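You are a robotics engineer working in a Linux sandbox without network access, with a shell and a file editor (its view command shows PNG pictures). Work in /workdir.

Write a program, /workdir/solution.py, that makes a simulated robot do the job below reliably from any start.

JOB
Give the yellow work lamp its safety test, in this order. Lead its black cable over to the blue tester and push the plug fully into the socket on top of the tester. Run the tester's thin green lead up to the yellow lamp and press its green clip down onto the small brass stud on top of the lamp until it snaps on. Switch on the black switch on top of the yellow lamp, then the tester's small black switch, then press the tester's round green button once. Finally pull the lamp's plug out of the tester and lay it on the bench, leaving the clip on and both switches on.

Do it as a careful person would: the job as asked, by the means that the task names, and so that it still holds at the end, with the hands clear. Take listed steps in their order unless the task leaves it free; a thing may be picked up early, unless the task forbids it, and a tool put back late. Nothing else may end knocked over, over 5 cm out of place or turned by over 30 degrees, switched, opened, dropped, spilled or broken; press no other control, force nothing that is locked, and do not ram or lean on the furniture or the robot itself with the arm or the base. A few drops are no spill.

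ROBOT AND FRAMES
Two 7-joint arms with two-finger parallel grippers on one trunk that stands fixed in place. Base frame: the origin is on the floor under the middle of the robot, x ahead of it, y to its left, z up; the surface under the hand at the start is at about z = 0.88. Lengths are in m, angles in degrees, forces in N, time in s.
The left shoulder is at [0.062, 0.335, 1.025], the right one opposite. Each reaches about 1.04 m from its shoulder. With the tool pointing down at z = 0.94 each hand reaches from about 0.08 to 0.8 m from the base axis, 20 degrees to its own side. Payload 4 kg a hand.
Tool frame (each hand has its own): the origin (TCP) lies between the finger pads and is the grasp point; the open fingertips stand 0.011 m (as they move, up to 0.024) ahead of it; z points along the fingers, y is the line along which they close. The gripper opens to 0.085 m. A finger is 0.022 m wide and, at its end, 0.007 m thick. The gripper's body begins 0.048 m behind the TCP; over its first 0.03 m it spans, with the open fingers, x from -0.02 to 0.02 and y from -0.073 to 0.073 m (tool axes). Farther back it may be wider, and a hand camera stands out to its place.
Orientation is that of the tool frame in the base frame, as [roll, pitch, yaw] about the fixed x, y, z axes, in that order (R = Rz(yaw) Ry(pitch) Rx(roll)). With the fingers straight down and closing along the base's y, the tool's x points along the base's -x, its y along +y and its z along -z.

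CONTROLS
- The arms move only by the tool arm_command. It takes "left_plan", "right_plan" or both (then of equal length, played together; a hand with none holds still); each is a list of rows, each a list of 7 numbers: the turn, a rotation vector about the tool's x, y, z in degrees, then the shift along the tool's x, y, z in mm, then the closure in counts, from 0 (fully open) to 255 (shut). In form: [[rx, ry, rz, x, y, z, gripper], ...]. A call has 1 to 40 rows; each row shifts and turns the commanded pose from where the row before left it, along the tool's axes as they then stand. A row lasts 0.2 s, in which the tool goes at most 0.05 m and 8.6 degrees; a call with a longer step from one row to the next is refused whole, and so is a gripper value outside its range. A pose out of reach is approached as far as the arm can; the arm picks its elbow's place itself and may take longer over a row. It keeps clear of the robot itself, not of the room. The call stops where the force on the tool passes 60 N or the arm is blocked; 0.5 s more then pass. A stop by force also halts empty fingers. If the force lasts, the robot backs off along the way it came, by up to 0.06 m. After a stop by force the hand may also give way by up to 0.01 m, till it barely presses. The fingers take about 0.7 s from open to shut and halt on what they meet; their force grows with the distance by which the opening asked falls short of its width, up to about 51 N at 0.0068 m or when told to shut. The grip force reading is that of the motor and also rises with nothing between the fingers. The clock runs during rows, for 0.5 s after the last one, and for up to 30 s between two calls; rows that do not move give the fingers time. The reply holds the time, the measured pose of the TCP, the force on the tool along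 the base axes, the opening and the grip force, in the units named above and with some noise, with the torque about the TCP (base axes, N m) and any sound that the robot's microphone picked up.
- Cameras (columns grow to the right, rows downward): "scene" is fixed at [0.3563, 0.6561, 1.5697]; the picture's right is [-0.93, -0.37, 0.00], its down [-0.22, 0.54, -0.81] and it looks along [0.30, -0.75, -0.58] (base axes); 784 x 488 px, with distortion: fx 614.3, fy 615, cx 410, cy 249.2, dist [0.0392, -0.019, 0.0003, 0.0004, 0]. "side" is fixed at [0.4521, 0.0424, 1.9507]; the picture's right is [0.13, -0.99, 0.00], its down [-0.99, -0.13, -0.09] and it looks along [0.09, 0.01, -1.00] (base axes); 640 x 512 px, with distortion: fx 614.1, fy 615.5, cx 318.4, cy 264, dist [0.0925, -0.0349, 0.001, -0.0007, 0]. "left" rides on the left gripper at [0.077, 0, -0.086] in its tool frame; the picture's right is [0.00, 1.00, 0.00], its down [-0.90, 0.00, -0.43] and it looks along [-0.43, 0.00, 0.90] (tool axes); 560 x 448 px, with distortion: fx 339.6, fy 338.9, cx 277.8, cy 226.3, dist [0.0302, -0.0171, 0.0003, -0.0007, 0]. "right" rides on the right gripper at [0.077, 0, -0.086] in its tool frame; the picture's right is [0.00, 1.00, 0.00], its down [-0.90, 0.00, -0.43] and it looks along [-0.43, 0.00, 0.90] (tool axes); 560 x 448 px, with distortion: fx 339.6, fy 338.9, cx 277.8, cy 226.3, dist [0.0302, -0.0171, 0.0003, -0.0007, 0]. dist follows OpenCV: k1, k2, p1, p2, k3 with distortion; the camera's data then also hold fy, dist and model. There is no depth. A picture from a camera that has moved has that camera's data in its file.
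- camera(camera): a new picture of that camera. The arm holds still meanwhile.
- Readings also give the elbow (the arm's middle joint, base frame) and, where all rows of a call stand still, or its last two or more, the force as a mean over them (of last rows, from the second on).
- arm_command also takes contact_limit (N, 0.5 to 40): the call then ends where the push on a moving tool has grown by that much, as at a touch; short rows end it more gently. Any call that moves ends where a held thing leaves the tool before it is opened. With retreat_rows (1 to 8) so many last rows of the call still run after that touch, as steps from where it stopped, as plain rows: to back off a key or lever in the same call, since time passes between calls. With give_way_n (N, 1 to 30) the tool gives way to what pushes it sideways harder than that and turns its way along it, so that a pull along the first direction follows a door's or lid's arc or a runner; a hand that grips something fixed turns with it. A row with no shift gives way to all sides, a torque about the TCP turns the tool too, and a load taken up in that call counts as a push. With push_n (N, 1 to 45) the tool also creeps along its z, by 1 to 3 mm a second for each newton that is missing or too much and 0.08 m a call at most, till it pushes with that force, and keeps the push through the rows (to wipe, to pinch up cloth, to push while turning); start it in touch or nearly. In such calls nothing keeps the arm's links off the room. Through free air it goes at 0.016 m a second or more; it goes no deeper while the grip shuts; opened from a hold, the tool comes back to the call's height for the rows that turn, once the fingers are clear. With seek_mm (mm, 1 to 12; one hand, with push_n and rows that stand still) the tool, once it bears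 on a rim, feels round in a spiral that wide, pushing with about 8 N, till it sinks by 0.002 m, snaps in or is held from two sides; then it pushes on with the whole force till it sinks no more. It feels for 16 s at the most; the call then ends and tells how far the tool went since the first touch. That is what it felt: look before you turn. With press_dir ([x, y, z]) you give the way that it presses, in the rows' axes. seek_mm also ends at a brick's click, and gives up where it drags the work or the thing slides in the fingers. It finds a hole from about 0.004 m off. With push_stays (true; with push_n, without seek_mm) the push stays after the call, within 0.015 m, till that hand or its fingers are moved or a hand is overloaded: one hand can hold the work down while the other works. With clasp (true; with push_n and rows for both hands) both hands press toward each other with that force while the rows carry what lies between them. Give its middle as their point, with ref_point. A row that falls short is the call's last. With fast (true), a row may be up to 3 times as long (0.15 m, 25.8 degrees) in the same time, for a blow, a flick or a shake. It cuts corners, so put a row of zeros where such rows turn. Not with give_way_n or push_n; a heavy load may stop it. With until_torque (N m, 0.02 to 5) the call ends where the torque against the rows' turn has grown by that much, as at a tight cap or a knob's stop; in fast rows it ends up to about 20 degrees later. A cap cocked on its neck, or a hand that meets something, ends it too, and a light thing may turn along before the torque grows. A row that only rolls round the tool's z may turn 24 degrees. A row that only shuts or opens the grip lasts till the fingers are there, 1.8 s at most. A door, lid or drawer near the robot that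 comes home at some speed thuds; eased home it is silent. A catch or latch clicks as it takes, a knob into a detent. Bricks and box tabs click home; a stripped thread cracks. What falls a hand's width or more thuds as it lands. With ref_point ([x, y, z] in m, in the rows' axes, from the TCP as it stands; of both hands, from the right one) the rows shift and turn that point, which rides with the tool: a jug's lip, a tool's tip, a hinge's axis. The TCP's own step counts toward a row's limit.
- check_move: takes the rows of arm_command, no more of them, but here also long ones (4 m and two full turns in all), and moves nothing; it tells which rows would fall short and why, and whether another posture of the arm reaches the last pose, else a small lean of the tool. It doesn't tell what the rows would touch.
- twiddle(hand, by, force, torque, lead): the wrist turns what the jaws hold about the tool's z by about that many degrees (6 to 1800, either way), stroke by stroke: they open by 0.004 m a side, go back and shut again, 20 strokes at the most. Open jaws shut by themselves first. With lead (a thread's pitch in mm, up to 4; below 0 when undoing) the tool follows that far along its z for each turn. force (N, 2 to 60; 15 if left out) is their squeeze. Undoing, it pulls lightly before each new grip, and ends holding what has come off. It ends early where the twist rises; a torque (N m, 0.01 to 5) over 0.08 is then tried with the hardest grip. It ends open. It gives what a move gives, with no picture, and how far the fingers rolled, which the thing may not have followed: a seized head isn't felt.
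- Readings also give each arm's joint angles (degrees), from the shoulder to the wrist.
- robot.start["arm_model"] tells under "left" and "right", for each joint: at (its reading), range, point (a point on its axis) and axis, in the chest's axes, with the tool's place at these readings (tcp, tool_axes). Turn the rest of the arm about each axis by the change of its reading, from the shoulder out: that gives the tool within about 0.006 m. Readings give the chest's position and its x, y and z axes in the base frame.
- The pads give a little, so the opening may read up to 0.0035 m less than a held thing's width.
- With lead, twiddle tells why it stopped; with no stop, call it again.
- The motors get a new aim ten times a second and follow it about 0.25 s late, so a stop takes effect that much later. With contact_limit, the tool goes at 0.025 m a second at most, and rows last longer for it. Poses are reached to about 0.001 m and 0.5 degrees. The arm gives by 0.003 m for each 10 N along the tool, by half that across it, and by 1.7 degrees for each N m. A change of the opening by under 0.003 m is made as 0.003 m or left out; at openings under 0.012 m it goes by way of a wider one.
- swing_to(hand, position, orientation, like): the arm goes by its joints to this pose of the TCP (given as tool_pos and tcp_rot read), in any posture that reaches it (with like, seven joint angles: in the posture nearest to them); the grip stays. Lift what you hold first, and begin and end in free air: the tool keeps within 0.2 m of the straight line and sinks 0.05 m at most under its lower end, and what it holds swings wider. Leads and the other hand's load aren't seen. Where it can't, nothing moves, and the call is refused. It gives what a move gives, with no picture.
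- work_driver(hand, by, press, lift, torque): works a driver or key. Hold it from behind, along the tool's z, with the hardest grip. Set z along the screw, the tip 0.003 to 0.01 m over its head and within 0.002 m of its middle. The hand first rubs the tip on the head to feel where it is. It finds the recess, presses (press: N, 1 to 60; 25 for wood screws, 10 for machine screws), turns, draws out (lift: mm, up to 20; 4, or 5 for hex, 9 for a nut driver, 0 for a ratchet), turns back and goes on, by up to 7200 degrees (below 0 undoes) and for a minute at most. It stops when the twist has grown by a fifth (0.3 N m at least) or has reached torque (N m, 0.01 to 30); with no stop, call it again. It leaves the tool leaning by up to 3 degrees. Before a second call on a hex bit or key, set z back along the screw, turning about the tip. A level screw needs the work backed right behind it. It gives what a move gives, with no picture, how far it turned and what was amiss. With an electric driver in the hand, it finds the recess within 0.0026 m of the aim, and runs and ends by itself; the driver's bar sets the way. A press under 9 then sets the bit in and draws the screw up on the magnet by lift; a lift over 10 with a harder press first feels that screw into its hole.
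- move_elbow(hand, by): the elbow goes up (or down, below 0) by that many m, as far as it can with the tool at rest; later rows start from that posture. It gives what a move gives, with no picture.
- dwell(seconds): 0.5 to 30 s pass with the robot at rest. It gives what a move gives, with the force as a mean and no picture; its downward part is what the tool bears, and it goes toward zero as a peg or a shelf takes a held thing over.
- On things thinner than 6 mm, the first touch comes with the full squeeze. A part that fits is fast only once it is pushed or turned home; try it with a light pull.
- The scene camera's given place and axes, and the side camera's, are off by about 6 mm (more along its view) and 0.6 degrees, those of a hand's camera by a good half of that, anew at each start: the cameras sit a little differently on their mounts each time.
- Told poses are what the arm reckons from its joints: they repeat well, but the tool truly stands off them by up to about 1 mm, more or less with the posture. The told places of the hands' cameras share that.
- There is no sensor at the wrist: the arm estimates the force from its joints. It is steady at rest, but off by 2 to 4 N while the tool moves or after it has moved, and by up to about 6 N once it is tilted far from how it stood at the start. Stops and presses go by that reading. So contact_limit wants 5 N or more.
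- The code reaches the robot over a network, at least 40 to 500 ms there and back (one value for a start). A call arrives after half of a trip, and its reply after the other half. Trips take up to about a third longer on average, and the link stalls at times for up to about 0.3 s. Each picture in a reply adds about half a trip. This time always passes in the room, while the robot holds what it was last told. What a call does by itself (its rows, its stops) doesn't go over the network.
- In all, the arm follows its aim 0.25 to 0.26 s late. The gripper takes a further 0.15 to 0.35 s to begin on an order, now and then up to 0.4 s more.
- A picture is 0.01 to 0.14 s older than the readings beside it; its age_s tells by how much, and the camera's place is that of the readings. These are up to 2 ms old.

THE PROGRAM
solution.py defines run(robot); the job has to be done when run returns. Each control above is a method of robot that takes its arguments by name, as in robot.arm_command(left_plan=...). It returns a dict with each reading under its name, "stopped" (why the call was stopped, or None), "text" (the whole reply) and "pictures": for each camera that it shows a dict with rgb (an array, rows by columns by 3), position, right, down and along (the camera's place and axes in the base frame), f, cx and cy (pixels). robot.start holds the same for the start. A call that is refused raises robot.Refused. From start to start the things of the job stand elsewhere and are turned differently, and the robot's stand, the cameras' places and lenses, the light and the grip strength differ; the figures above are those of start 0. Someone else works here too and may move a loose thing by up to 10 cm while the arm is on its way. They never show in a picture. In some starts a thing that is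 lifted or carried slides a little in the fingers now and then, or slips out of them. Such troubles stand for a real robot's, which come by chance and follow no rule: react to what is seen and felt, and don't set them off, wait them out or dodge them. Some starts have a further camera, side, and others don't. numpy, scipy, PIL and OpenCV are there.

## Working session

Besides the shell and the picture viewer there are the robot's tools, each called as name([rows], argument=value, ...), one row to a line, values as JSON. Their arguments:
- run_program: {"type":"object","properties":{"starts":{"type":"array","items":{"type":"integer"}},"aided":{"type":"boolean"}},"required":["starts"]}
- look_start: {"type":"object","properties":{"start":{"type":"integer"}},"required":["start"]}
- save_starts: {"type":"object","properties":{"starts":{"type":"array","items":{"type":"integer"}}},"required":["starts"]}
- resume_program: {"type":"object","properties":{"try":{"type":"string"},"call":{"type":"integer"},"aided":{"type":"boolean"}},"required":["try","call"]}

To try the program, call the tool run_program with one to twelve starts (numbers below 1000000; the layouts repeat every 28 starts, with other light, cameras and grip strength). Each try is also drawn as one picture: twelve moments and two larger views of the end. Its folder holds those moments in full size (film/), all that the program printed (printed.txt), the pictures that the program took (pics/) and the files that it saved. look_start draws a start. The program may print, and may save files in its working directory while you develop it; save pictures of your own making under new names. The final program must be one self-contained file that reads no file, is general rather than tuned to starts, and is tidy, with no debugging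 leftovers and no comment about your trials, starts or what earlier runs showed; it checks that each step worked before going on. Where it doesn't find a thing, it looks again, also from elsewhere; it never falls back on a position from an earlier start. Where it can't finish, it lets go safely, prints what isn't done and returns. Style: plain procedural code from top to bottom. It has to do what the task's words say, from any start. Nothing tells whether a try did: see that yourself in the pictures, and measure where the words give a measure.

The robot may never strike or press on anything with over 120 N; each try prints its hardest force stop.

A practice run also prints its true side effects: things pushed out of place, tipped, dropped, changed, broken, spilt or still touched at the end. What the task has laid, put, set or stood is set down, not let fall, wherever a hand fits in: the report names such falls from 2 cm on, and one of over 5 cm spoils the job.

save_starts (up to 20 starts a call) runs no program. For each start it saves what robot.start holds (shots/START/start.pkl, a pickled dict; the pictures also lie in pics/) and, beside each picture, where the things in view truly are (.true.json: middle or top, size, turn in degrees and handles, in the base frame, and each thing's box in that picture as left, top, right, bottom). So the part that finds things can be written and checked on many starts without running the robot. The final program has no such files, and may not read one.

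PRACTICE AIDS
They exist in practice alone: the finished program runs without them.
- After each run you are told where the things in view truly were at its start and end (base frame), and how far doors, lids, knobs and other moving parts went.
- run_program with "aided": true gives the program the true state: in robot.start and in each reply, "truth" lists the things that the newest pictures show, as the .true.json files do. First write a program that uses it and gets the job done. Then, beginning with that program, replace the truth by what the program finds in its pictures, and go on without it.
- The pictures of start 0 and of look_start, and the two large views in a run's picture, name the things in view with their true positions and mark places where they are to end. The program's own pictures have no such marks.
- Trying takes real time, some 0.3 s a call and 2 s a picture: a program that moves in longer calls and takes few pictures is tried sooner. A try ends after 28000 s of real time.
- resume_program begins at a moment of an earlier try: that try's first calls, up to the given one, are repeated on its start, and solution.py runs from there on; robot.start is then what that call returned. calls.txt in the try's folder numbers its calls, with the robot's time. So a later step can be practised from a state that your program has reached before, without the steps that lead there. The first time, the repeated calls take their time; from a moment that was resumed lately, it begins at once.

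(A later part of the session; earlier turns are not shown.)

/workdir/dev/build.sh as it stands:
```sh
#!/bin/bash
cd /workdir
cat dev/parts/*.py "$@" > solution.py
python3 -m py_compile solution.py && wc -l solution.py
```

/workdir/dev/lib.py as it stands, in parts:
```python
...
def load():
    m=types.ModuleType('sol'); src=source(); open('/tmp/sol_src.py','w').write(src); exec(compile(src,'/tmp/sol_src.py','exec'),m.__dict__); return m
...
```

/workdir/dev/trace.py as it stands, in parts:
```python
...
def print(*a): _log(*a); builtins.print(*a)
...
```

```bash
cd /workdir; cat > /tmp/span.py <<'E'
import sys,glob,os
from PIL import Image, ImageDraw
out=sys.argv[1]; cells=[]
for spec in sys.argv[2:]:
    run,a,b=spec.split(':'); d='runs/'+run
    cams=[l.split() for l in open(d+'/calls.txt') if l[0].isdigit() and l.split()[3]=='camera']
    pics=[p for p in sorted(glob.glob(d+'/pics/*.png')) if not os.path.basename(p).startswith('000')]
    sel=[(float(c[1]),p) for c,p in zip(cams,pics) if float(a)<=float(c[1])<=float(b)]
    surveys=[t for t,p in sel if 'scene' in p]
    cells+=[(run[-3:],t,p) for t,p in sel if 'scene' in p or not any(0<=t-s<16 for s in surveys)]
W,H,C=200,160,8
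sheet=Image.new('RGB',(W*C,H*-(-len(cells)//C)))
for i,(r,t,p) in enumerate(cells):
    im=Image.open(p).convert('RGB').resize((W,H),Image.LANCZOS); D=ImageDraw.Draw(im); D.rectangle((0,0,92,12),fill=0); D.text((2,0),f'{r} {t:.0f}s {os.path.basename(p)[4:-4]}',fill=(0,255,255))
    sheet.paste(im,(i%C*W,i//C*H))
sheet.save(out); print(len(cells))
E
python3 /tmp/span.py /tmp/a.png 044_start384:60:350 044_start411:100:245; python3 /tmp/span.py /tmp/b.png 046_start404:45:260 046_start393:45:200 046_start408:235:316 044_start368:240:302; sed -n '/^def unplug/,/^def still_set/p' solution.py | head -40
```

```text
35
53
def unplug(onward=()):
    """Takes the plug out of the socket and to the bench, handy for any onward goals, and sees that it stays there."""
    known["cable"] = np.zeros((0, 3))
    for _ in range(6):
        in_socket = plug_in_socket()
        hand = take_hold("plug", [])
        if hand and (pull_plug(hand) if in_socket else lift(hand)):
            check_hold(hand, "plug", [take_picture(hand)])
            lay_down(hand, "plug", onward)
        elif hand:
            known["tried"].append((hand, aim(hand)))
            known["plug"] = held_pose(hand) if holds(hand) else known["taken from"]
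            let_go(hand, known["grip width"] + SPARE)
        if not find_loose("plug"):
            return False
        if on_bench(known["plug"]):
            return True
    return False


def get_ready():
    for hand in HANDS:
        if measured(hand)[2, 3] < 1.2:
            move(hand, shifted(measured(hand), 0.07 * UP))
        swing_to_rest(hand)
    for shift in (0.0, 0.05, -0.05):
        survey(shift)
        if "lamp" in known and find_tester():
            for place in places_for("clip", known["survey"], 1):
                known["clip"] = frame(position=place)
            return True
    return False


def still_set():
```

View /tmp/a.png

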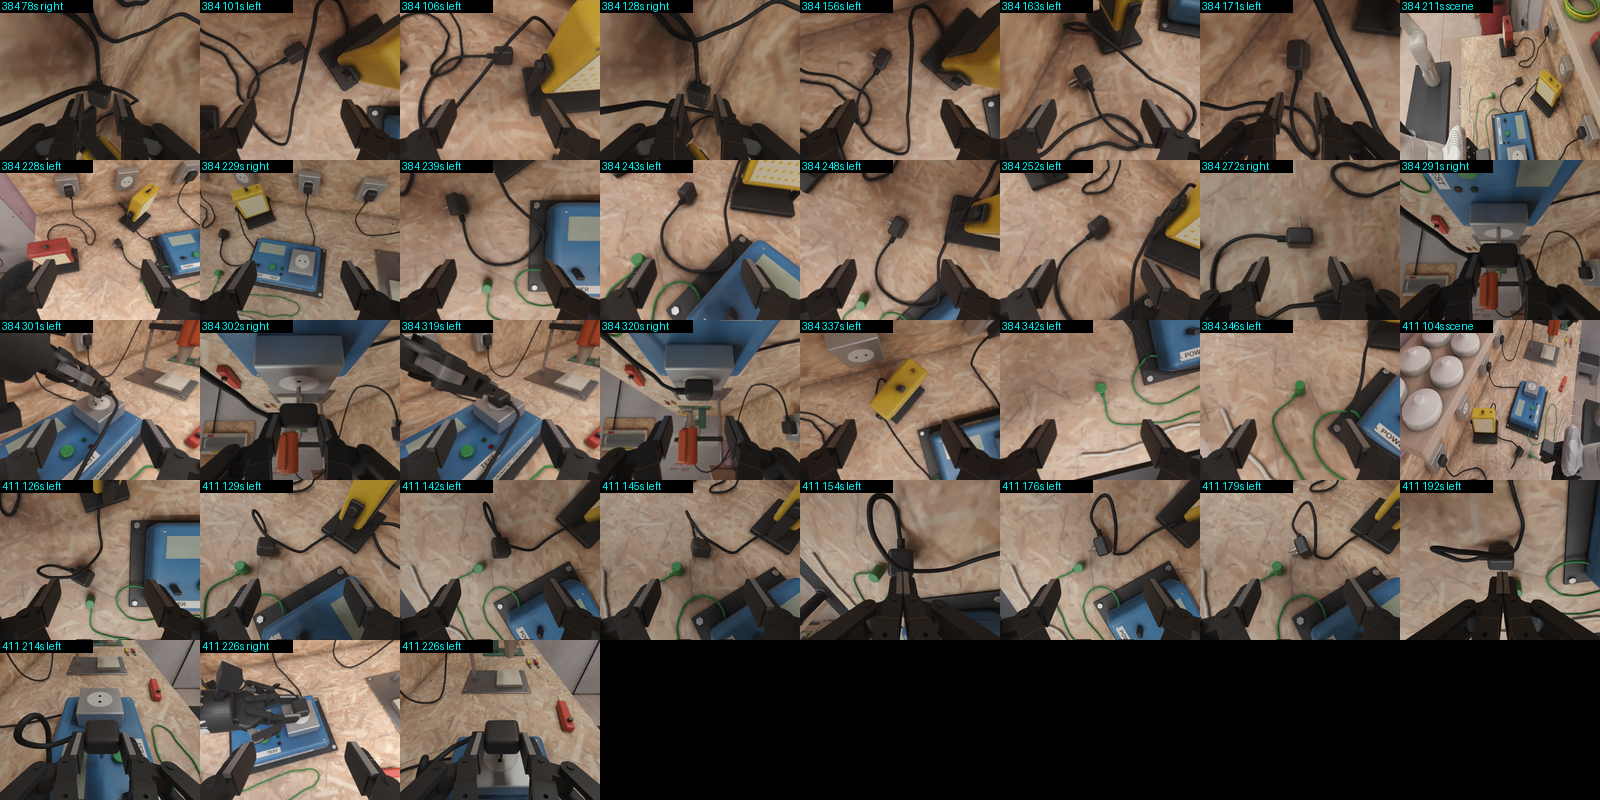

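View /tmp/b.png

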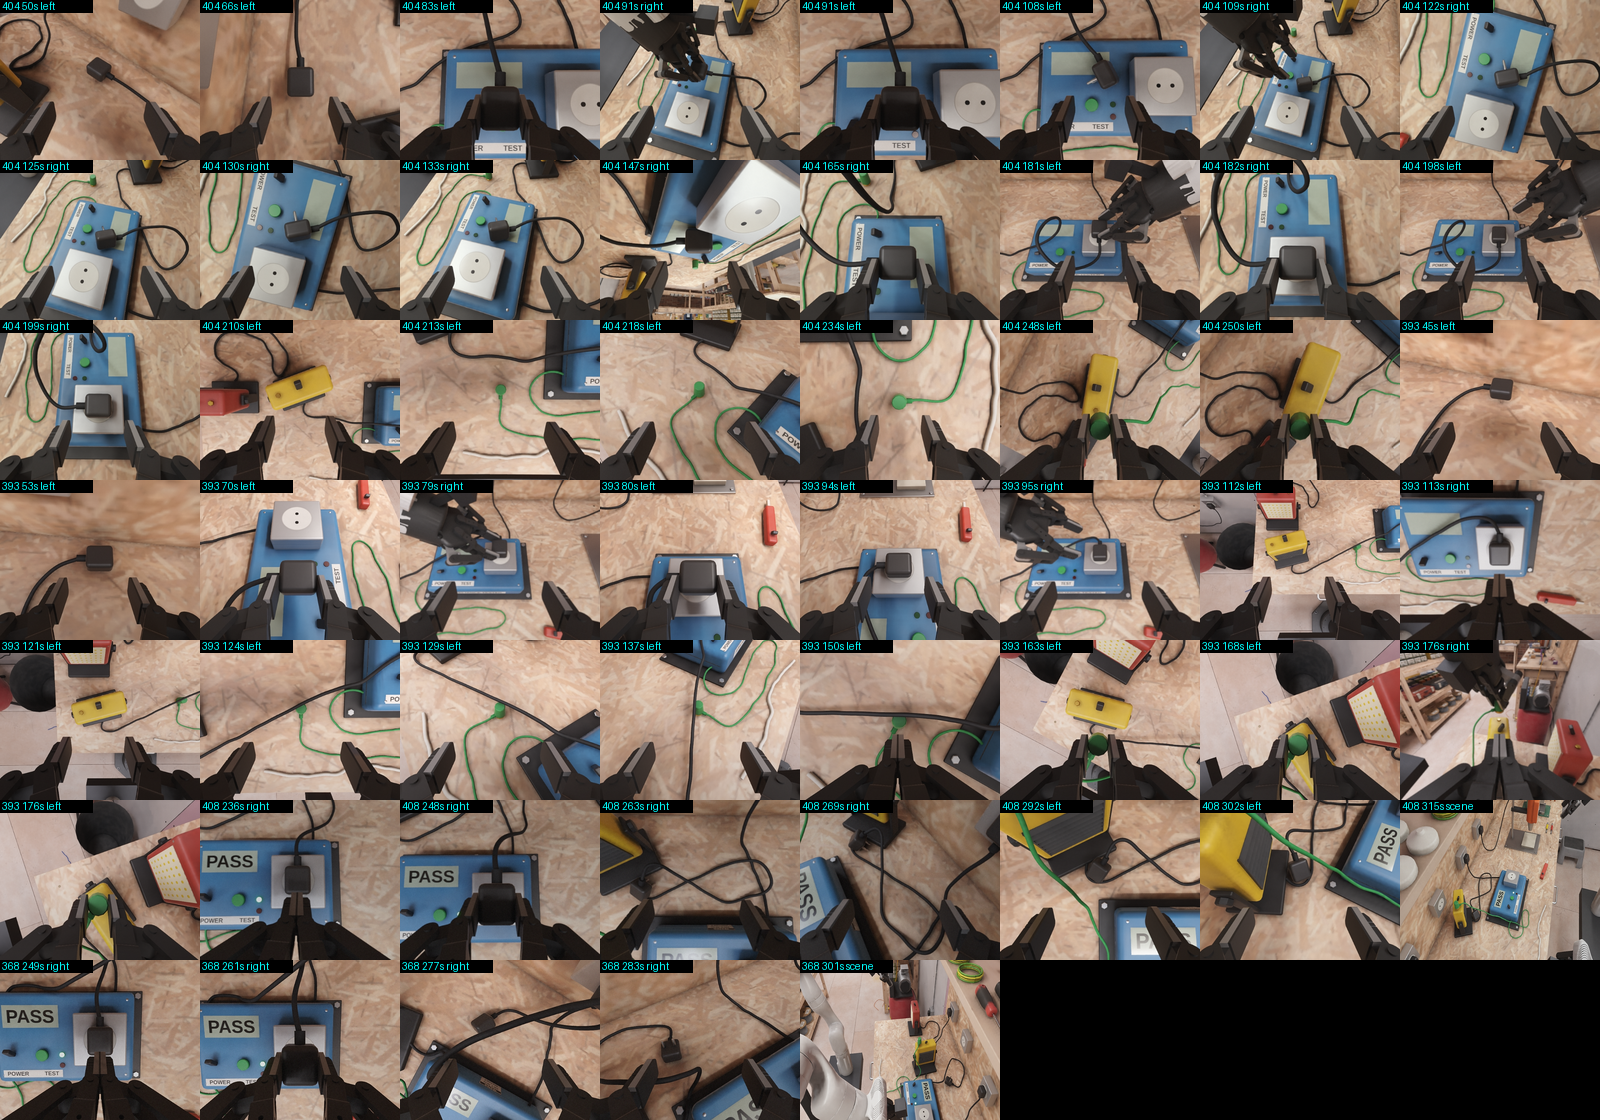

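```bash
cd /workdir; awk '$2>64 && $2<125' runs/046_start404/calls.txt | tr '\n' ';'; echo; python3 - <<'E'
import glob,os,json,numpy as np
d='runs/046_start404'
cams=[l.split() for l in open(d+'/calls.txt') if l[0].isdigit() and l.split()[3]=='camera']
pics=[p for p in sorted(glob.glob(d+'/pics/*.json')) if not os.path.basename(p).startswith('000')]
for c,p in zip(cams,pics):
    if 60<float(c[1])<112:
        J=json.load(open(p)); print(c[0],c[1],os.path.basename(p),{k:np.round(J[k],3).tolist() for k in ('position','along') if k in J})
E
cat dev/x_state.py | head -40; cat dev/res.sh; sed -n '/^def above_home/,/^def seated/p' solution.py
```

```text
25 65.7 s arm_command;26 65.9 s camera;27 69.0 s arm_command;28 70.8 s arm_command;29 76.3 s arm_command;30 82.0 s arm_command;31 82.9 s move_elbow;32 83.1 s camera;33 84.8 s arm_command;34 89.3 s arm_command;35 90.8 s move_elbow;36 91.0 s camera;37 91.2 s camera;38 92.4 s arm_command;39 93.2 s arm_command;40 94.1 s arm_command;41 97.0 s arm_command;42 99.0 s arm_command;43 101.1 s arm_command;44 103.1 s arm_command;45 104.8 s arm_command;46 106.2 s arm_command;47 108.3 s arm_command;48 108.4 s camera;49 108.7 s camera;50 114.2 s arm_command;51 117.1 s move_elbow;52 118.3 s arm_command;53 119.4 s arm_command;54 122.0 s arm_command;55 122.2 s camera;56 124.8 s arm_command;
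26 65.9 033_left.json {'position': [0.78, 0.191, 1.084], 'along': [0.055, -0.048, -0.997]}
32 83.1 042_left.json {'position': [0.566, -0.037, 1.128], 'along': [0.082, 0.002, -0.997]}
36 91.0 047_right.json {'position': [0.586, -0.191, 1.254], 'along': [-0.104, 0.401, -0.91]}
37 91.2 048_left.json {'position': [0.565, -0.055, 1.132], 'along': [0.078, 0.008, -0.997]}
48 108.4 061_left.json {'position': [0.543, -0.055, 1.15], 'along': [0.077, 0.008, -0.997]}
49 108.7 062_right.json {'position': [0.586, -0.192, 1.254], 'along': [-0.103, 0.401, -0.91]}


STATES = {}
STATES[256.6] =  {'model': {'left': {'at': [24.1, 5.03, -6.32, 57.56, 0.61, 117.44, 149.94], 'range': [[-175.0, 175.0], [-126.0, 126.0], [-175.0, 175.0], [2.0, 145.0], [-175.0, 175.0], [-117.0, 117.0], [-175.0, 175.0]], 'point': [[0.06, 0.33, -0.1284], [0.0622, 0.3349, 0.0], [0.0816, 0.3332, 0.2096], [0.0953, 0.3202, 0.4192], [0.2521, 0.2219, 0.5153], [0.3333, 0.1746, 0.5641], [0.3332, 0.1744, 0.3966]], 'axis': [[0.0, 0.0, -1.0], [0.4083, 0.9129, 0.0], [0.0801, -0.0358, 0.9961], [0.5059, 0.8625, -0.0097], [0.7678, -0.4452, 0.4607], [0.5017, 0.8651, -0.0002], [-0.0001, -0.0002, -1.0]], 'slides': [False, False, False, False, False, False, False], 'tcp': [0.3332, 0.1744, 0.2546], 'tool_axes': [[-1.0, 0.0009, 0.0001], [0.0009, 1.0, -0.0002], [-0.0001, -0.0002, -1.0]]}, 'right': {'at': [80.7, -7.35, 74.21, 92.89, 7.1, 89.09, 173.27], 'range': [[-175.0, 175.0], [-126.0, 126.0], [-175.0, 175.0], [2.0, 145.0], [-175.0, 175.0], [-117.0, 117.0], [-175.0, 175.0]], 'point': [[0.06, -0.33, -0.1284], [0.0653, -0.3309, 0.0], [0.0672, -0.3585, 0.2086], [0.0622, -0.3788, 0.4181], [0.2684, -0.3481, 0.4157], [0.3736, -0.3355, 0.4141], [0.3737, -0.3354, 0.2467]], 'axis': [[0.0, 0.0, 1.0], [-0.9868, 0.1617, 0.0], [0.0207, 0.1263, -0.9918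], [-0.1143, 0.9858, 0.1232], [-0.993, -0.117, 0.0151], [-0.117, 0.9931, -0.0005], [-0.0009, 0.0004, 1.0]], 'slides': [False, False, False, False, False, False, False], 'tcp': [0.3738, -0.3355, 0.1046], 'tool_axes': [[-1.0, 0.0001, -0.0009], [0.0001, 1.0, -0.0004], [0.0009, -0.0004, -1.0]]}}, 'chest': np.array([-0.0, -0.0001, 1.0248], np.float64), 'tester': np.array([[0.999996, 0.002696, 3.3e-05, 0.600644], [-0.002696, 0.999994, 0.002352, -0.194819], [-2.7e-05, -0.002352, 0.999997, 0.879731], [0.0, 0.0, 0.0, 1.0]], np.float64), 'other lamp': np.array([[0.0, -1.0, 0.0, 0.655], [1.0, 0.0, 0.0, 0.425], [0.0, 0.0, 1.0, 0.88], [0.0, 0.0, 0.0, 1.0]], np.float64), 'mount error': {'left': np.array([[0.999979, -0.002003, 0.006124, -0.000726], [0.002015, 0.999996, -0.001968, 0.00309], [-0.00612, 0.001981, 0.999979, 0.000724], [0.0, 0.0, 0.0, 1.0]], np.float64), 'right': np.array([[0.999981, 0.003393, -0.005191, 0.000519], [-0.003365, 0.99998, 0.005396, 0.001964], [0.005209, -0.005379, 0.999972, 0.005183], [0.0, 0.0, 0.0, 1.0]], np.float64)}, 'gain': {'scene': np.array([1.1532039642333984, 1.1328320503234863, 1.123337984085083], np.float32), 'side': np.array([1.0422619581222534, 1.003504991531372, 0.9757890105247498], np.float32), 'left': np.array([1.1263740062713623, 1.118414044380188, 1.1151670217514038], np.float32), 'right': np.array([1.1017340421676636, 1.0811749696731567, 1.0390989780426025], np.float32)}, 'fixed cameras': ['scene', 'side'], 'lamp': np.array([[-0.587785, -0.809017, 0.0, 0.664], [0.809017, -0.587785, 0.0, 0.236], [0.0, 0.0, 1.0, 0.88], [0.0, 0.0, 0.0, 1.0]], np.float64), 'holder': 'right', 'held': 'clip', 'hold': np.array([[-0.404508, -0.293893, 0.866025, -0.005215], [0.587785, -0.809017, -0.0, 2.8e-05], [0.700629, 0.509037, 0.5, 0.019232], [0.0, 0.0, 0.0, 1.0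]], np.float64), 'grip width': 0.022, 'firm': True} , [0.619, 0.181, 0.891]
STATES[182.9] =  {'model': {'left': {'at': [26.54, 5.87, -4.49, 56.61, 0.49, 117.46, 149.24], 'range': [[-175.0, 175.0], [-126.0, 126.0], [-175.0, 175.0], [2.0, 145.0], [-175.0, 175.0], [-117.0, 117.0], [-175.0, 175.0]], 'point': [[0.06, 0.33, -0.1284], [0.0624, 0.3348, 0.0], [0.0845, 0.3309, 0.2093], [0.1005, 0.3158, 0.4186], [0.256, 0.2158, 0.515], [0.3366, 0.1676, 0.564], [0.3367, 0.1673, 0.3965]], 'axis': [[0.0, 0.0, -1.0], [0.4469, 0.8946, 0.0], [0.0915, -0.0457, 0.9948], [0.5151, 0.8571, -0.008], [0.7619, -0.4536, 0.4624], [0.5117, 0.8591, -0.0005], [0.001, -0.0011, -1.0]], 'slides': [False, False, False, False, False, False, False], 'tcp': [0.3368, 0.1671, 0.2545], 'tool_axes': [[-1.0, 0.0003, -0.001], [0.0003, 1.0, -0.0011], [0.001, -0.0011, -1.0]]}, 'right': {'at': [-107.81, -17.99, -79.97, 89.83, -17.67, 93.2, -152.73], 'range': [[-175.0, 175.0], [-126.0, 126.0], [-175.0, 175.0], [2.0, 145.0], [-175.0, 175.0], [-117.0, 117.0], [-175.0, 175.0]], 'point': [[0.06, -0.33, -0.1284], [0.0549, -0.3284, 0.0], [0.0687, -0.2646, 0.2001], [0.0914, -0.1974, 0.3983], [0.2792, -0.2875, 0.4081], [0.3733, -0.3358, 0.4141], [0.3734, -0.3359, 0.2466]], 'axis': [[0.0, 0.0, 1.0], [0.9521, -0.3058, 0.0], [-0.0944, -0.294, -0.9511], [0.4523, 0.8384, -0.3041], [-0.8871, 0.458, -0.0566], [0.4588, 0.8885, -0.0011], [-0.0001, 0.0013, 1.0]], 'slides': [False, False, False, False, False, False, False], 'tcp': [0.3734, -0.3361, 0.1046], 'tool_axes': [[-1.0, 0.0008, -0.0001], [0.0008, 1.0, -0.0013], [0.0001, -0.0013, -1.0]]}}, 'chest': np.array([0.0001, 0.0001, 1.0247], np.float64), 'tester': np.array([[0.999996, 0.002939, 0.000101, 0.600313], [-0.00294, 0.999995, 0.00097, -0.194936], [-9.8e-05, -0.00097, 1.0, 0.879863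], [0.0, 0.0, 0.0, 1.0]], np.float64), 'other lamp': np.array([[0.0, -1.0, 0.0, 0.645], [1.0, 0.0, 0.0, 0.425], [0.0, 0.0, 1.0, 0.88], [0.0, 0.0, 0.0, 1.0]], np.float64), 'mount error': {'left': np.array([[0.999972, -0.004959, -0.005602, -0.001066], [0.00495, 0.999987, -0.00154, 0.004478], [0.00561, 0.001513, 0.999983, 0.002172], [0.0, 0.0, 0.0, 1.0]], np.float64), 'right': np.array([[0.999995, 0.00017, 0.003182, 0.001388], [-0.00018, 0.999995, 0.003135, 0.003902], [-0.003181, -0.003136, 0.99999, 0.001796], [0.0, 0.0, 0.0, 1.0]], np.float64)}, 'gain': {'scene': np.array([1.1050750017166138, 1.1146830320358276, 1.0803569555282593], np.float32), 'side': np.array([1.1274659633636475, 1.0991419553756714, 1.092797040939331], np.float32), 'left': np.array([1.1263740062713623, 1.100532054901123, 1.0898419618606567], np.float32), 'right': np.array([1.10829496383667, 1.0744620561599731, 1.0752099752426147], np.float32)}, 'fixed cameras': ['scene', 'side'], 'lamp': np.array([[0.994522, 0.104528, 0.0, 0.846], [-0.104528, 0.994522, -0.0, 0.197], [-0.0, 0.0, 1.0, 0.88], [0.0, 0.0, 0.0, 1.0]], np.float64), 'holder': 'left', 'held': 'clip', 'hold': np.array([[0.719846, 0.262003, 0.642788, -0.003833], [0.34202, -0.939693, 0.0, -3.1e-05], [0.604023, 0.219846, -0.766044, 0.022631], [0.0, 0.0, 0.0, 1.0]], np.float64), 'grip width': 0.022, 'firm': True} , [0.689, 0.134, 0.891]
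STATES[183.0] =  {'model': {'left': {'at': [-106.68, -15.32, -82.62, 89.82, -15.21, 92.05, -156.2], 'range': [[-175.0, 175.0], [-126.0, 126.0], [-175.0, 175.0], [2.0, 145.0], [-175.0, 175.0], [-117.0, 117.0], [-175.0, 175.0]], 'point': [[0.06, 0.33, -0.1284], [0.0549, 0.3285, 0.0], [0.0647, 0.2734, 0.2029], [0.0832, 0.2145, 0.4041], [0.2764, 0.2928, 0.4102], [0.3733, 0.3353, 0.4141], [0.3736, 0.3352, 0.2466]], 'axis': [[0.0, 0.0, -1.0], [-0.9579, -0.2871, 0.0], [0.0759, -0.2531, 0.9645], [-0.3977, 0.8793, 0.2621], [0.9146, 0.4026, 0.037], [-0.4029, 0.9153, -0.0002], [0.0012, 0.0003, -1.0]], 'slides': [False, False, False, False, False, False, False], 'tcp': [0.3738, 0.3353, 0.1046], 'tool_axes': [[-1.0, 0.0007, -0.0012], [0.0007, 1.0, 0.0003], [0.0012, 0.0003, -1.0]]}, 'right': {'at': [-107.79, -17.91, -80.05, 89.93, -17.76, 93.21, -152.75], 'range': [[-175.0, 175.0], [-126.0, 126.0], [-175.0, 175.0], [2.0, 145.0], [-175.0, 175.0], [-117.0, 117.0], [-175.0, 175.0]], 'point': [[0.06, -0.33, -0.1284], [0.0549, -0.3284, 0.0], [0.0686, -0.2648, 0.2002], [0.0912, -0.1978, 0.3984], [0.2791, -0.2878, 0.4078], [0.3733, -0.336, 0.4136], [0.3732, -0.3355, 0.2461]], 'axis': [[0.0, 0.0, 1.0], [0.9522, -0.3056, 0.0], [-0.094, -0.2929, -0.9515], [0.4509, 0.8396, -0.303], [-0.8877, 0.4571, -0.0543], [0.4577, 0.8891, 0.0018], [0.0006, -0.0023, 1.0]], 'slides': [False, False, False, False, False, False, False], 'tcp': [0.3731, -0.3352, 0.1041], 'tool_axes': [[-1.0, -0.0001, 0.0006], [-0.0001, 1.0, 0.0023], [-0.0006, 0.0023, -1.0]]}}, 'chest': np.array([0.0002, 0.0, 1.0248], np.float64), 'tester': np.array([[1.0, -0.00017, 0.000154, 0.549127], [0.00017, 1.0, 0.000105, -0.244691], [-0.000154, -0.000105, 1.0, 0.880014], [0.0, 0.0, 0.0, 1.0]], np.float64), 'other lamp': np.array([[0.0, -1.0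, 0.0, 0.605], [1.0, 0.0, 0.0, 0.375], [0.0, 0.0, 1.0, 0.88], [0.0, 0.0, 0.0, 1.0]], np.float64), 'mount error': {'left': np.array([[0.999992, 0.000969, -0.003877, -0.00025], [-0.000948, 0.999985, 0.005336, 0.000538], [0.003883, -0.005332, 0.999978, -0.000213], [0.0, 0.0, 0.0, 1.0]], np.float64), 'right': np.array([[0.999981, -0.005691, -0.002335, 0.00263], [0.005687, 0.999982, -0.00176, -0.000356], [0.002345, 0.001747, 0.999996, -0.003825], [0.0, 0.0, 0.0, 1.0]], np.float64)}, 'gain': {'scene': np.array([1.1913059949874878, 1.2234339714050293, 1.2654739618301392], np.float32), 'side': np.array([1.1776649951934814, 1.1974960565567017, 1.208353042602539], np.float32), 'left': np.array([1.115267038345337, 1.1068719625473022, 1.1771420240402222], np.float32), 'right': np.array([1.1638940572738647, 1.1922999620437622, 1.188506007194519], np.float32)}, 'fixed cameras': ['scene', 'side'], 'lamp': np.array([[-0.999391, 0.034899, 0.0, 0.529], [-0.034899, -0.999391, -0.0, 0.165], [-0.0, 0.0, 1.0, 0.88], [0.0, 0.0, 0.0, 1.0]], np.float64), 'holder': 'left', 'held': 'clip', 'hold': np.array([[0.754407, 0.633022, -0.173648, 0.000992], [0.642788, -0.766044, 0.0, 4e-06], [-0.133022, -0.111619, -0.984808, 0.019931], [0.0, 0.0, 0.0, 1.0]], np.float64), 'grip width': 0.022, 'firm': True} , [0.505, 0.031, 0.891]
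STATES[183.3] =  {'model': {'left': {'at': [18.88, 6.1, -13.7, 56.54, 1.64, 117.42, 148.27], 'range': [[-175.0, 175.0], [-126.0, 126.0], [-175.0, 175.0], [2.0, 145.0], [-175.0, 175.0], [-117.0, 117.0], [-175.0, 175.0]], 'point': [[0.06, 0.33, -0.1284], [0.0617, 0.3351, 0.0], [0.0849, 0.3339, 0.2092], [0.1027, 0.3213, 0.4185], [0.2564, 0.2186, 0.515], [0.3362, 0.169, 0.564], [0.3364, 0.1688, 0.3965]], 'axis': [[0.0, 0.0, -1.0], [0.3236, 0.9462, 0.0], [0.1005, -0.0344, 0.9943], [0.5373, 0.843, -0.0252], [0.7541, -0.4668, 0.4621], [0.5262, 0.8503, 0.0002], [0.0016, -0.0007, -1.0]], 'slides': [False, False, False, False, False, False, False], 'tcp': [0.3366, 0.1686, 0.2545], 'tool_axes': [[-1.0, 0.0004, -0.0016], [0.0004, 1.0, -0.0007], [0.0016, -0.0007, -1.0]]}, 'right': {'at': [-108.32, -18.76, -79.34, 89.88, -18.55, 93.58, -151.68], 'range': [[-175.0, 175.0], [-126.0, 126.0], [-175.0, 175.0], [2.0, 145.0], [-175.0, 175.0], [-117.0, 117.0], [-175.0, 175.0]], 'point': [[0.06, -0.33, -0.1284], [0.0549, -0.3283, 0.0], [0.0701, -0.2621, 0.1992], [0.0944, -0.1926, 0.3964], [0.2804, -0.2862, 0.4072], [0.3735, -0.3363, 0.4137], [0.3735, -0.3359, 0.2463]], 'axis': [[0.0, 0.0, 1.0], [0.9493, -0.3143, 0.0], [-0.1011, -0.3053, -0.9469], [0.468, 0.8253, -0.316], [-0.8781, 0.4744, -0.0615], [0.4753, 0.8798, 0.0015], [0.0002, -0.0018, 1.0]], 'slides': [False, False, False, False, False, False, False], 'tcp': [0.3735, -0.3356, 0.1042], 'tool_axes': [[-1.0, 0.0011, 0.0002], [0.0011, 1.0, 0.0018], [-0.0002, 0.0018, -1.0]]}}, 'chest': np.array([0.0001, -0.0001, 1.0247], np.float64), 'tester': np.array([[0.999996, 0.002704, 0.00013, 0.599449], [-0.002704, 0.999995, 0.001424, -0.193168], [-0.000126, -0.001424, 0.999999, 0.87979], [0.0, 0.0, 0.0, 1.0]], np.float64), 'other lamp': np.array([[0.0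, -1.0, 0.0, 0.655], [1.0, 0.0, 0.0, 0.42], [0.0, 0.0, 1.0, 0.88], [0.0, 0.0, 0.0, 1.0]], np.float64), 'mount error': {'left': np.array([[0.999994, -0.001807, 0.002861, -5.2e-05], [0.001821, 0.999985, -0.005079, -0.003382], [-0.002852, 0.005085, 0.999983, -0.002667], [0.0, 0.0, 0.0, 1.0]], np.float64), 'right': np.array([[0.99999, 0.000906, 0.004325, -0.001844], [-0.00092, 0.999994, 0.003359, -0.00124], [-0.004322, -0.003362, 0.999985, 0.003992], [0.0, 0.0, 0.0, 1.0]], np.float64)}, 'gain': {'scene': np.array([1.121487021446228, 1.0685100555419922, 1.0454870462417603], np.float32), 'side': np.array([1.1128079891204834, 1.043619990348816, 1.002810001373291], np.float32), 'left': np.array([1.1137759685516357, 1.080685019493103, 1.1126179695129395], np.float32), 'right': np.array([1.0839389562606812, 1.0258979797363281, 0.999770998954773], np.float32)}, 'fixed cameras': ['scene', 'side'], 'lamp': np.array([[0.981627, -0.190809, 0.0, 0.613], [0.190809, 0.981627, 0.0, 0.248], [0.0, 0.0, 1.0, 0.88], [0.0, 0.0, 0.0, 1.0]], np.float64), 'holder': 'left', 'held': 'clip', 'hold': np.array([[0.925417, 0.336824, 0.173648, -0.00104], [0.34202, -0.939693, 0.0, 3.5e-05], [0.163176, 0.059391, -0.984808, 0.019922], [0.0, 0.0, 0.0, 1.0]], np.float64), 'grip width': 0.022, 'firm': True} , [0.577, 0.107, 0.891]

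def run(robot):
    state, clip = STATES[min(STATES, key=lambda t: abs(t - robot.start["time_s"]))]
    known.clear()
    known.update({"robot": robot, "reading": robot.start, "random": np.random.default_rng(0), "sounds": [], "tried": [], "clip is on": False, "cable": np.zeros((0, 3))})
    known.update(state); known["holder"] = None
    known["closure"] = dict.fromkeys(HANDS, 0)
    known["aim"] = {hand: measured(hand) for hand in HANDS}
    known["plug"] = socket_goals()[0][0]; known["clip"] = frame(position=clip)
    print("clip_on", clip_on())
    take_picture("scene")
    clear_away()

#!/bin/bash
# res.sh 017 : one line per run
for d in /workdir/runs/$1_*; do echo "$(basename $d) t=$(grep -a '^ *[0-9]' $d/trace.txt | tail -1 | awk '{print $1}') done=$(grep -c '^Done' $d/trace.txt) grips=$(grep -c 'close_on ->' $d/trace.txt) surveys=$(grep -c 'survey ->' $d/trace.txt) levers=$(grep -c 'turn_lever ->' $d/trace.txt) stops=$(grep -c 'passed\|blocked' $d/trace.txt) $(grep -a 'Giving' $d/trace.txt)"; done
def above_home(pose):
    return pose[2, 3] - placed(known["tester"], PLUG_HOME)[2]


def seated(pose):
```

```bash
cd /workdir; cat > solution.py <<'E'
def run(robot):
    s = robot.start
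    print("stopped:", repr(s.get("stopped")))
    print("\n".join(l for l in s["text"].splitlines() if not l.startswith(("right_", "chest"))))
E
grep -h "contact_limit" runs/03[5-9]*/trace.txt runs/045*/trace.txt | grep -o "\['.*" | sed 's/[0-9.]\+/N/g' | sort | uniq -c | sort -rn | head -12
```

```text
     72 ['stopped in row N (left hand): the force on the tool changed ']
     57 ['stopped in row N (right hand): the force on the tool changed']
     54 ['stopped in row N (right hand): the force on the tool change']
     28 ['heard: click', 'stopped in row N (right hand): the force on the tool changed']
     24 ['stopped in row N (left hand): the force on the tool changed']
     18 ['heard: click', 'stopped in row N (right hand): the force on the tool change']
      1 ['heard: click', 'stopped in row N (left hand): the force on the tool changed ']
```

resume_program(try="046_start404", call=33)

```text
start 404: the program ran to its end; ended at 85 s after 0 calls; force stops 0; side effects: task lamp plug is still touched; picture: runs/047_start404/film.png
truly, at the start (base frame, m): yellow task lamp plug middle [0.788, 0.187, 0.902], turned 7.0 degrees; test outlet on top of the appliance tester middle [0.55, -0.145, 0.958], turned 90.0 degrees; yellow task lamp middle [0.628, 0.284, 0.967], turned 110.0 degrees; yellow task lamp switch middle [0.632, 0.286, 1.06], turned to -0.0 degrees (shut 0.0, open 60.0); appliance tester power switch middle [0.515, 0.015, 0.95], turned to -0.0 degrees (shut 0.0, open 60.0); appliance tester test button middle [0.52, -0.04, 0.944], slid to -0.0 (shut 0.0, open 0.004); voltage pen switch middle [0.367, -0.283, 0.908], turned to -0.0 degrees (shut 0.0, open 60.0); heat gun dial middle [0.455, -0.55, 1.095], turned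 to 0.0 degrees (shut 0.0, open 120.0); voltage pen middle [0.357, -0.335, 0.891], turned 170.0 degrees; heat gun lead middle [0.712, -0.478, 1.041]; electrician bench second drawer middle [0.476, -0.262, 0.762], slid to 0.0 (shut 0.0, open 0.34); green earth clip middle [0.47, 0.17, 0.897], turned -90.0 degrees; white flex offcut middle [0.332, 0.075, 0.883]; earth test lead middle [0.409, 0.016, 0.883]; ceiling rose middle [0.71, 0.26, 1.467], turned -88.0 degrees; red task lamp switch middle [0.595, 0.48, 1.06], turned to -0.0 degrees (shut 0.0, open 60.0)
truly, at the end (base frame, m): yellow task lamp plug middle [0.549, -0.053, 0.999], turned 89.0 degrees; test outlet on top of the appliance tester middle [0.55, -0.145, 0.958], turned 90.0 degrees; yellow task lamp middle [0.628, 0.284, 0.967], turned 110.0 degrees; yellow task lamp switch middle [0.632, 0.286, 1.06], turned to -0.0 degrees (shut 0.0, open 60.0); appliance tester power switch middle [0.515, 0.015, 0.95], turned to -0.0 degrees (shut 0.0, open 60.0); appliance tester test button middle [0.52, -0.04, 0.944], slid to -0.0 (shut 0.0, open 0.004); yellow task lamp lead middle [0.635, 0.049, 0.916]; earth test lead middle [0.409, 0.016, 0.883]; appliance tester lead middle [0.757, -0.149, 0.917]; heat gun dial middle [0.455, -0.55, 1.095], turned to 0.0 degrees (shut 0.0, open 120.0); green earth clip middle [0.47, 0.17, 0.897], turned -90.0 degrees; white flex offcut middle [0.332, 0.075, 0.883]; appliance tester plug middle [0.841, -0.12, 1.04], turned -90.0 degrees; voltage pen switch middle [0.367, -0.283, 0.908], turned to -0.0 degrees (shut 0.0, open 60.0); electrician bench second drawer middle [0.476, -0.262, 0.762], slid to 0.0 (shut 0.0, open 0.34); voltage pen middle [0.357, -0.335, 0.891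], turned 170.0 degrees
truly, parts that move: yellow task lamp switch turns from 0 (shut) to 60 (open) degrees: -0 at the start, -0 to -0 on the way, -0 at the end; appliance tester power switch turns from 0 (shut) to 60 (open) degrees: -0 at the start, -0 to -0 on the way, -0 at the end; appliance tester test button slides from 0 (shut) to 4 (open) mm: -0 at the start, -0 to -0 on the way, -0 at the end; voltage pen switch turns from 0 (shut) to 60 (open) degrees: -0 at the start, -0 to -0 on the way, -0 at the end; heat gun dial turns from 0 (shut) to 120 (open) degrees: 0 at the start, 0 to 0 on the way, 0 at the end; electrician bench second drawer slides from 0 (shut) to 340 (open) mm: 0 at the start, 0 to 0 on the way, 0 at the end; red task lamp switch turns from 0 (shut) to 60 (open) degrees: -0 at the start, -0 to -0 on the way, -0 at the end; electrician bench first drawer slides from 0 (shut) to 340 (open) mm: 0 at the start, 0 to 0 on the way, 0 at the end
stopped: None
time_s: 84.8
left_tool_pos: [0.5412, -0.0529, 1.02]
left_tcp_rot: [-179.3, -29.9, -0.6]
left_wrist_force: [1.8, -0.9, 2.0]
left_ft_torque: [0.05, 0.64, 0.32]
left_width: 0.036
left_grip_force: 53.2
left_joint angles: [79.9, 81.2, 131.0, 80.7, 91.1, -101.8, -175.3]
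left_elbow: [0.1489, -0.0769, 1.0841]
left hand out of reach, approached as far as the arm can: row 3 (row 3: joint 7 at its end (1 is at the shoulder); short by 0.009 m and 1.0 degrees)
left joints allow a turn about the tool's z of: [350.0, 0.0]
```

```bash
cd /workdir; dev/build.sh; cmp solution.py dev/solution_044_clean.py && echo "clean version restored"
```

```text
2125 solution.py
clean version restored
```

```bash
cd /workdir; grep -c "" /dev/null; grep -H "out of reach" runs/0[23][0-9]*/trace.txt runs/045*/trace.txt | wc -l; grep -H "out of reach" runs/03[0-9]*/trace.txt runs/045*/trace.txt | sed 's/runs\///; s/\/trace.txt: */ /; s/  */ /g' | cut -c1-215 | head -14; echo; cat runs/03[0-9]*/trace.txt | grep -o "w [0-9.]* \[.*" | sed 's/^w [0-9.]* //; s/[0-9.]\+/N/g' | tr ',' '\n' | sed "s/^[ \[]*//; s/\]$//" | cut -c1-48 | sort | uniq -c | sort -rn | head -24; grep -n "settle_at\|\"stopped\"" dev/parts/*.py
```

```text
0
4
032_start81 202.6 #100 arm_c L 6 [601.2, 14.4, 978.5] [-179.9, 18.1, -81.6] q [36, 67, -10, 8, 24, 117, 50] F [0.3, 1.1, 1.2] w 0.0449 ['left hand out of reach, approached as far as the arm can: ro']
034_start80 369.4 #49 move_ L 0 [473.6, 71.0, 949.1] [-179.8, 45.7, -91.5] q [71, 61, 55, 59, 175, -99, -114] F [1.3, -0.7, -0.3] w 0.0452 ['left hand out of reach, approached as far as the arm can: ro']

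    222 'stopped in row N (right hand): the force on the
    201 'heard: click'
    152 'heard: snap'
    131 'stopped in row N (left hand): the force on the 
     67 'heard: pop'
     34 'stopped in row N (left hand): the arm was block
     20 N
     19 '
     18 or is'
     18 'stopped in row N (left hand): it sank and bears
     11 'the left tool went since the first touch: [N
     10 'the left tool went since the first touch: [-N
      9 -N
      6 or i'
      6 -'
      6 'the right tool went since the first touch: [-N
      6 'stopped in row N (right hand): it sank and bear
      5 'heard: thud'
      4 'stopped in row N (right hand): the arm was bloc
      3 -N'
      3 'the right tool went since the first touch: [N
      2 approached as far as the arm can: ro'
      2 N'
      2 'stopped in row N (right hand): the held thing l
dev/parts/40_motion.py:62:        if known["reading"]["stopped"] or "push_n" in options:
dev/parts/40_motion.py:64:            return not known["reading"]["stopped"]
dev/parts/40_motion.py:93:    known["aim"] = {hand: measured(hand) if known["reading"]["stopped"] else goals[hand] for hand in HANDS}
dev/parts/40_motion.py:108:def settle_at(hand, goal, pace=0.015):
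dev/parts/40_motion.py:191:    known["aim"][hand] = measured(hand) if known["reading"]["stopped"] else goal
dev/parts/60_find.py:128:        if known["reading"]["stopped"] and known["reading"] is not before:
dev/parts/80_steps.py:46:        settle_at(hand, above @ inverse(known["hold"]))
dev/parts/80_steps.py:146:        settle_at(hand, shifted(goal, 0.008 * UP) @ inverse(known["hold"]))
```

```bash
cd /workdir; sed -n '/^def lever_pose\|^def turn_lever/,/^def look_at_switch/p' dev/parts/80_steps.py | head -75; sed -n '/^def pull_plug/,/^def unplug/p' dev/parts/80_steps.py; cat dev/ed.py
```

```text
def turn_lever(hand, name, stroke):
    """Grips the lever and turns it about its pivot, which neither pushes nor tips what it sits on."""
    want_fingers(hand, 0.022)
    if not travel(hand, pivot_of(name) @ stroke[0]):
        return False
    if name == "lamp":
        pose, share = fit([take_picture(hand)], SHAPES["lamp"], known["lamp"], (0.002, 0.002, 0.0002, 0.1, 0.1, 1))
        if share < 0.3:
            return False
        place_lamp(pose, [])
    poses = pivot_of(name) @ stroke
    if not np.isfinite(trace(hand, [poses[1:]], 0.022, None, (f"{name} switch", CASES[name]))[0]):
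        return False
    listen()
    turned = False
    if move(hand, poses[1], pace=0.005, contact_limit=8):
        set_fingers(hand, 0)
        turned = 0.005 < opening(hand) < 0.02 and move(hand, *poses[2:5], pace=0.015)
        set_fingers(hand, 0.022)
    forget_strain(hand)
    move(hand, backed(aim(hand), 0.02), pace=0.015)
    return switch_is_on(take_picture(hand), pivot_of(name), turned and heard("click"))


def push_lever(limit):
    """Pushes the lever of the bolted-down tester over with shut fingertips, along with any cable in front of it."""
    pivot = pivot_of("tester")
    hand, low = hover_over(placed(pivot, (0, -0.042, 0.011)), ("tester", "tester switch"))
    if hand is None:
        return False
    move(hand, low, pace=0.005, contact_limit=10)
    listen()
    move(hand, shifted(aim(hand), 0.032 * pivot[:3, 1]), pace=0.004, contact_limit=limit)
    clicked = heard("click")
    move(hand, shifted(aim(hand), -0.015 * pivot[:3, 1]), shifted(low, 0.05 * UP), pace=0.015)
    return switch_is_on(take_picture(hand), pivot, clicked)


def look_at_switch(name):
def pull_plug(hand):
    """Pulls the gripped plug straight up; tells whether it came out and is still held."""
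    start = aim(hand)
    if move(hand, shifted(start, 0.024 * UP), pace=0.003):
        move(hand, shifted(start, 0.055 * UP), pace=0.008)
    forget_strain(hand)
    return holds(hand) and above_home(held_pose(hand)) > 0.03


def unplug(onward=()):
import re,sys
def sub(f,a,b,n=1):
    p=f'/workdir/dev/parts/{f}.py' if '/' not in f else f; s=open(p).read()
    assert s.count(a)>=1,(f,a[:60]); assert n==0 or s.count(a)==n,(f,a[:60],s.count(a))
    open(p,'w').write(s.replace(a,b))
def func(f,name,new):
    p=f'/workdir/dev/parts/{f}.py'; s=open(p).read()
    m=re.search(rf'^def {name}\(.*?(?=^\S|\Z)',s[:],re.S|re.M) 
    start=m.start(); m2=re.compile(r'^\S',re.M).search(s,s.index('\n',start)+1)
    end=m2.start() if m2 else len(s)
    tail='\n\n' if m2 else ''
    open(p,'w').write(s[:start]+(new.strip('\n')+'\n'+tail if new.strip() else '')+s[end:])
```

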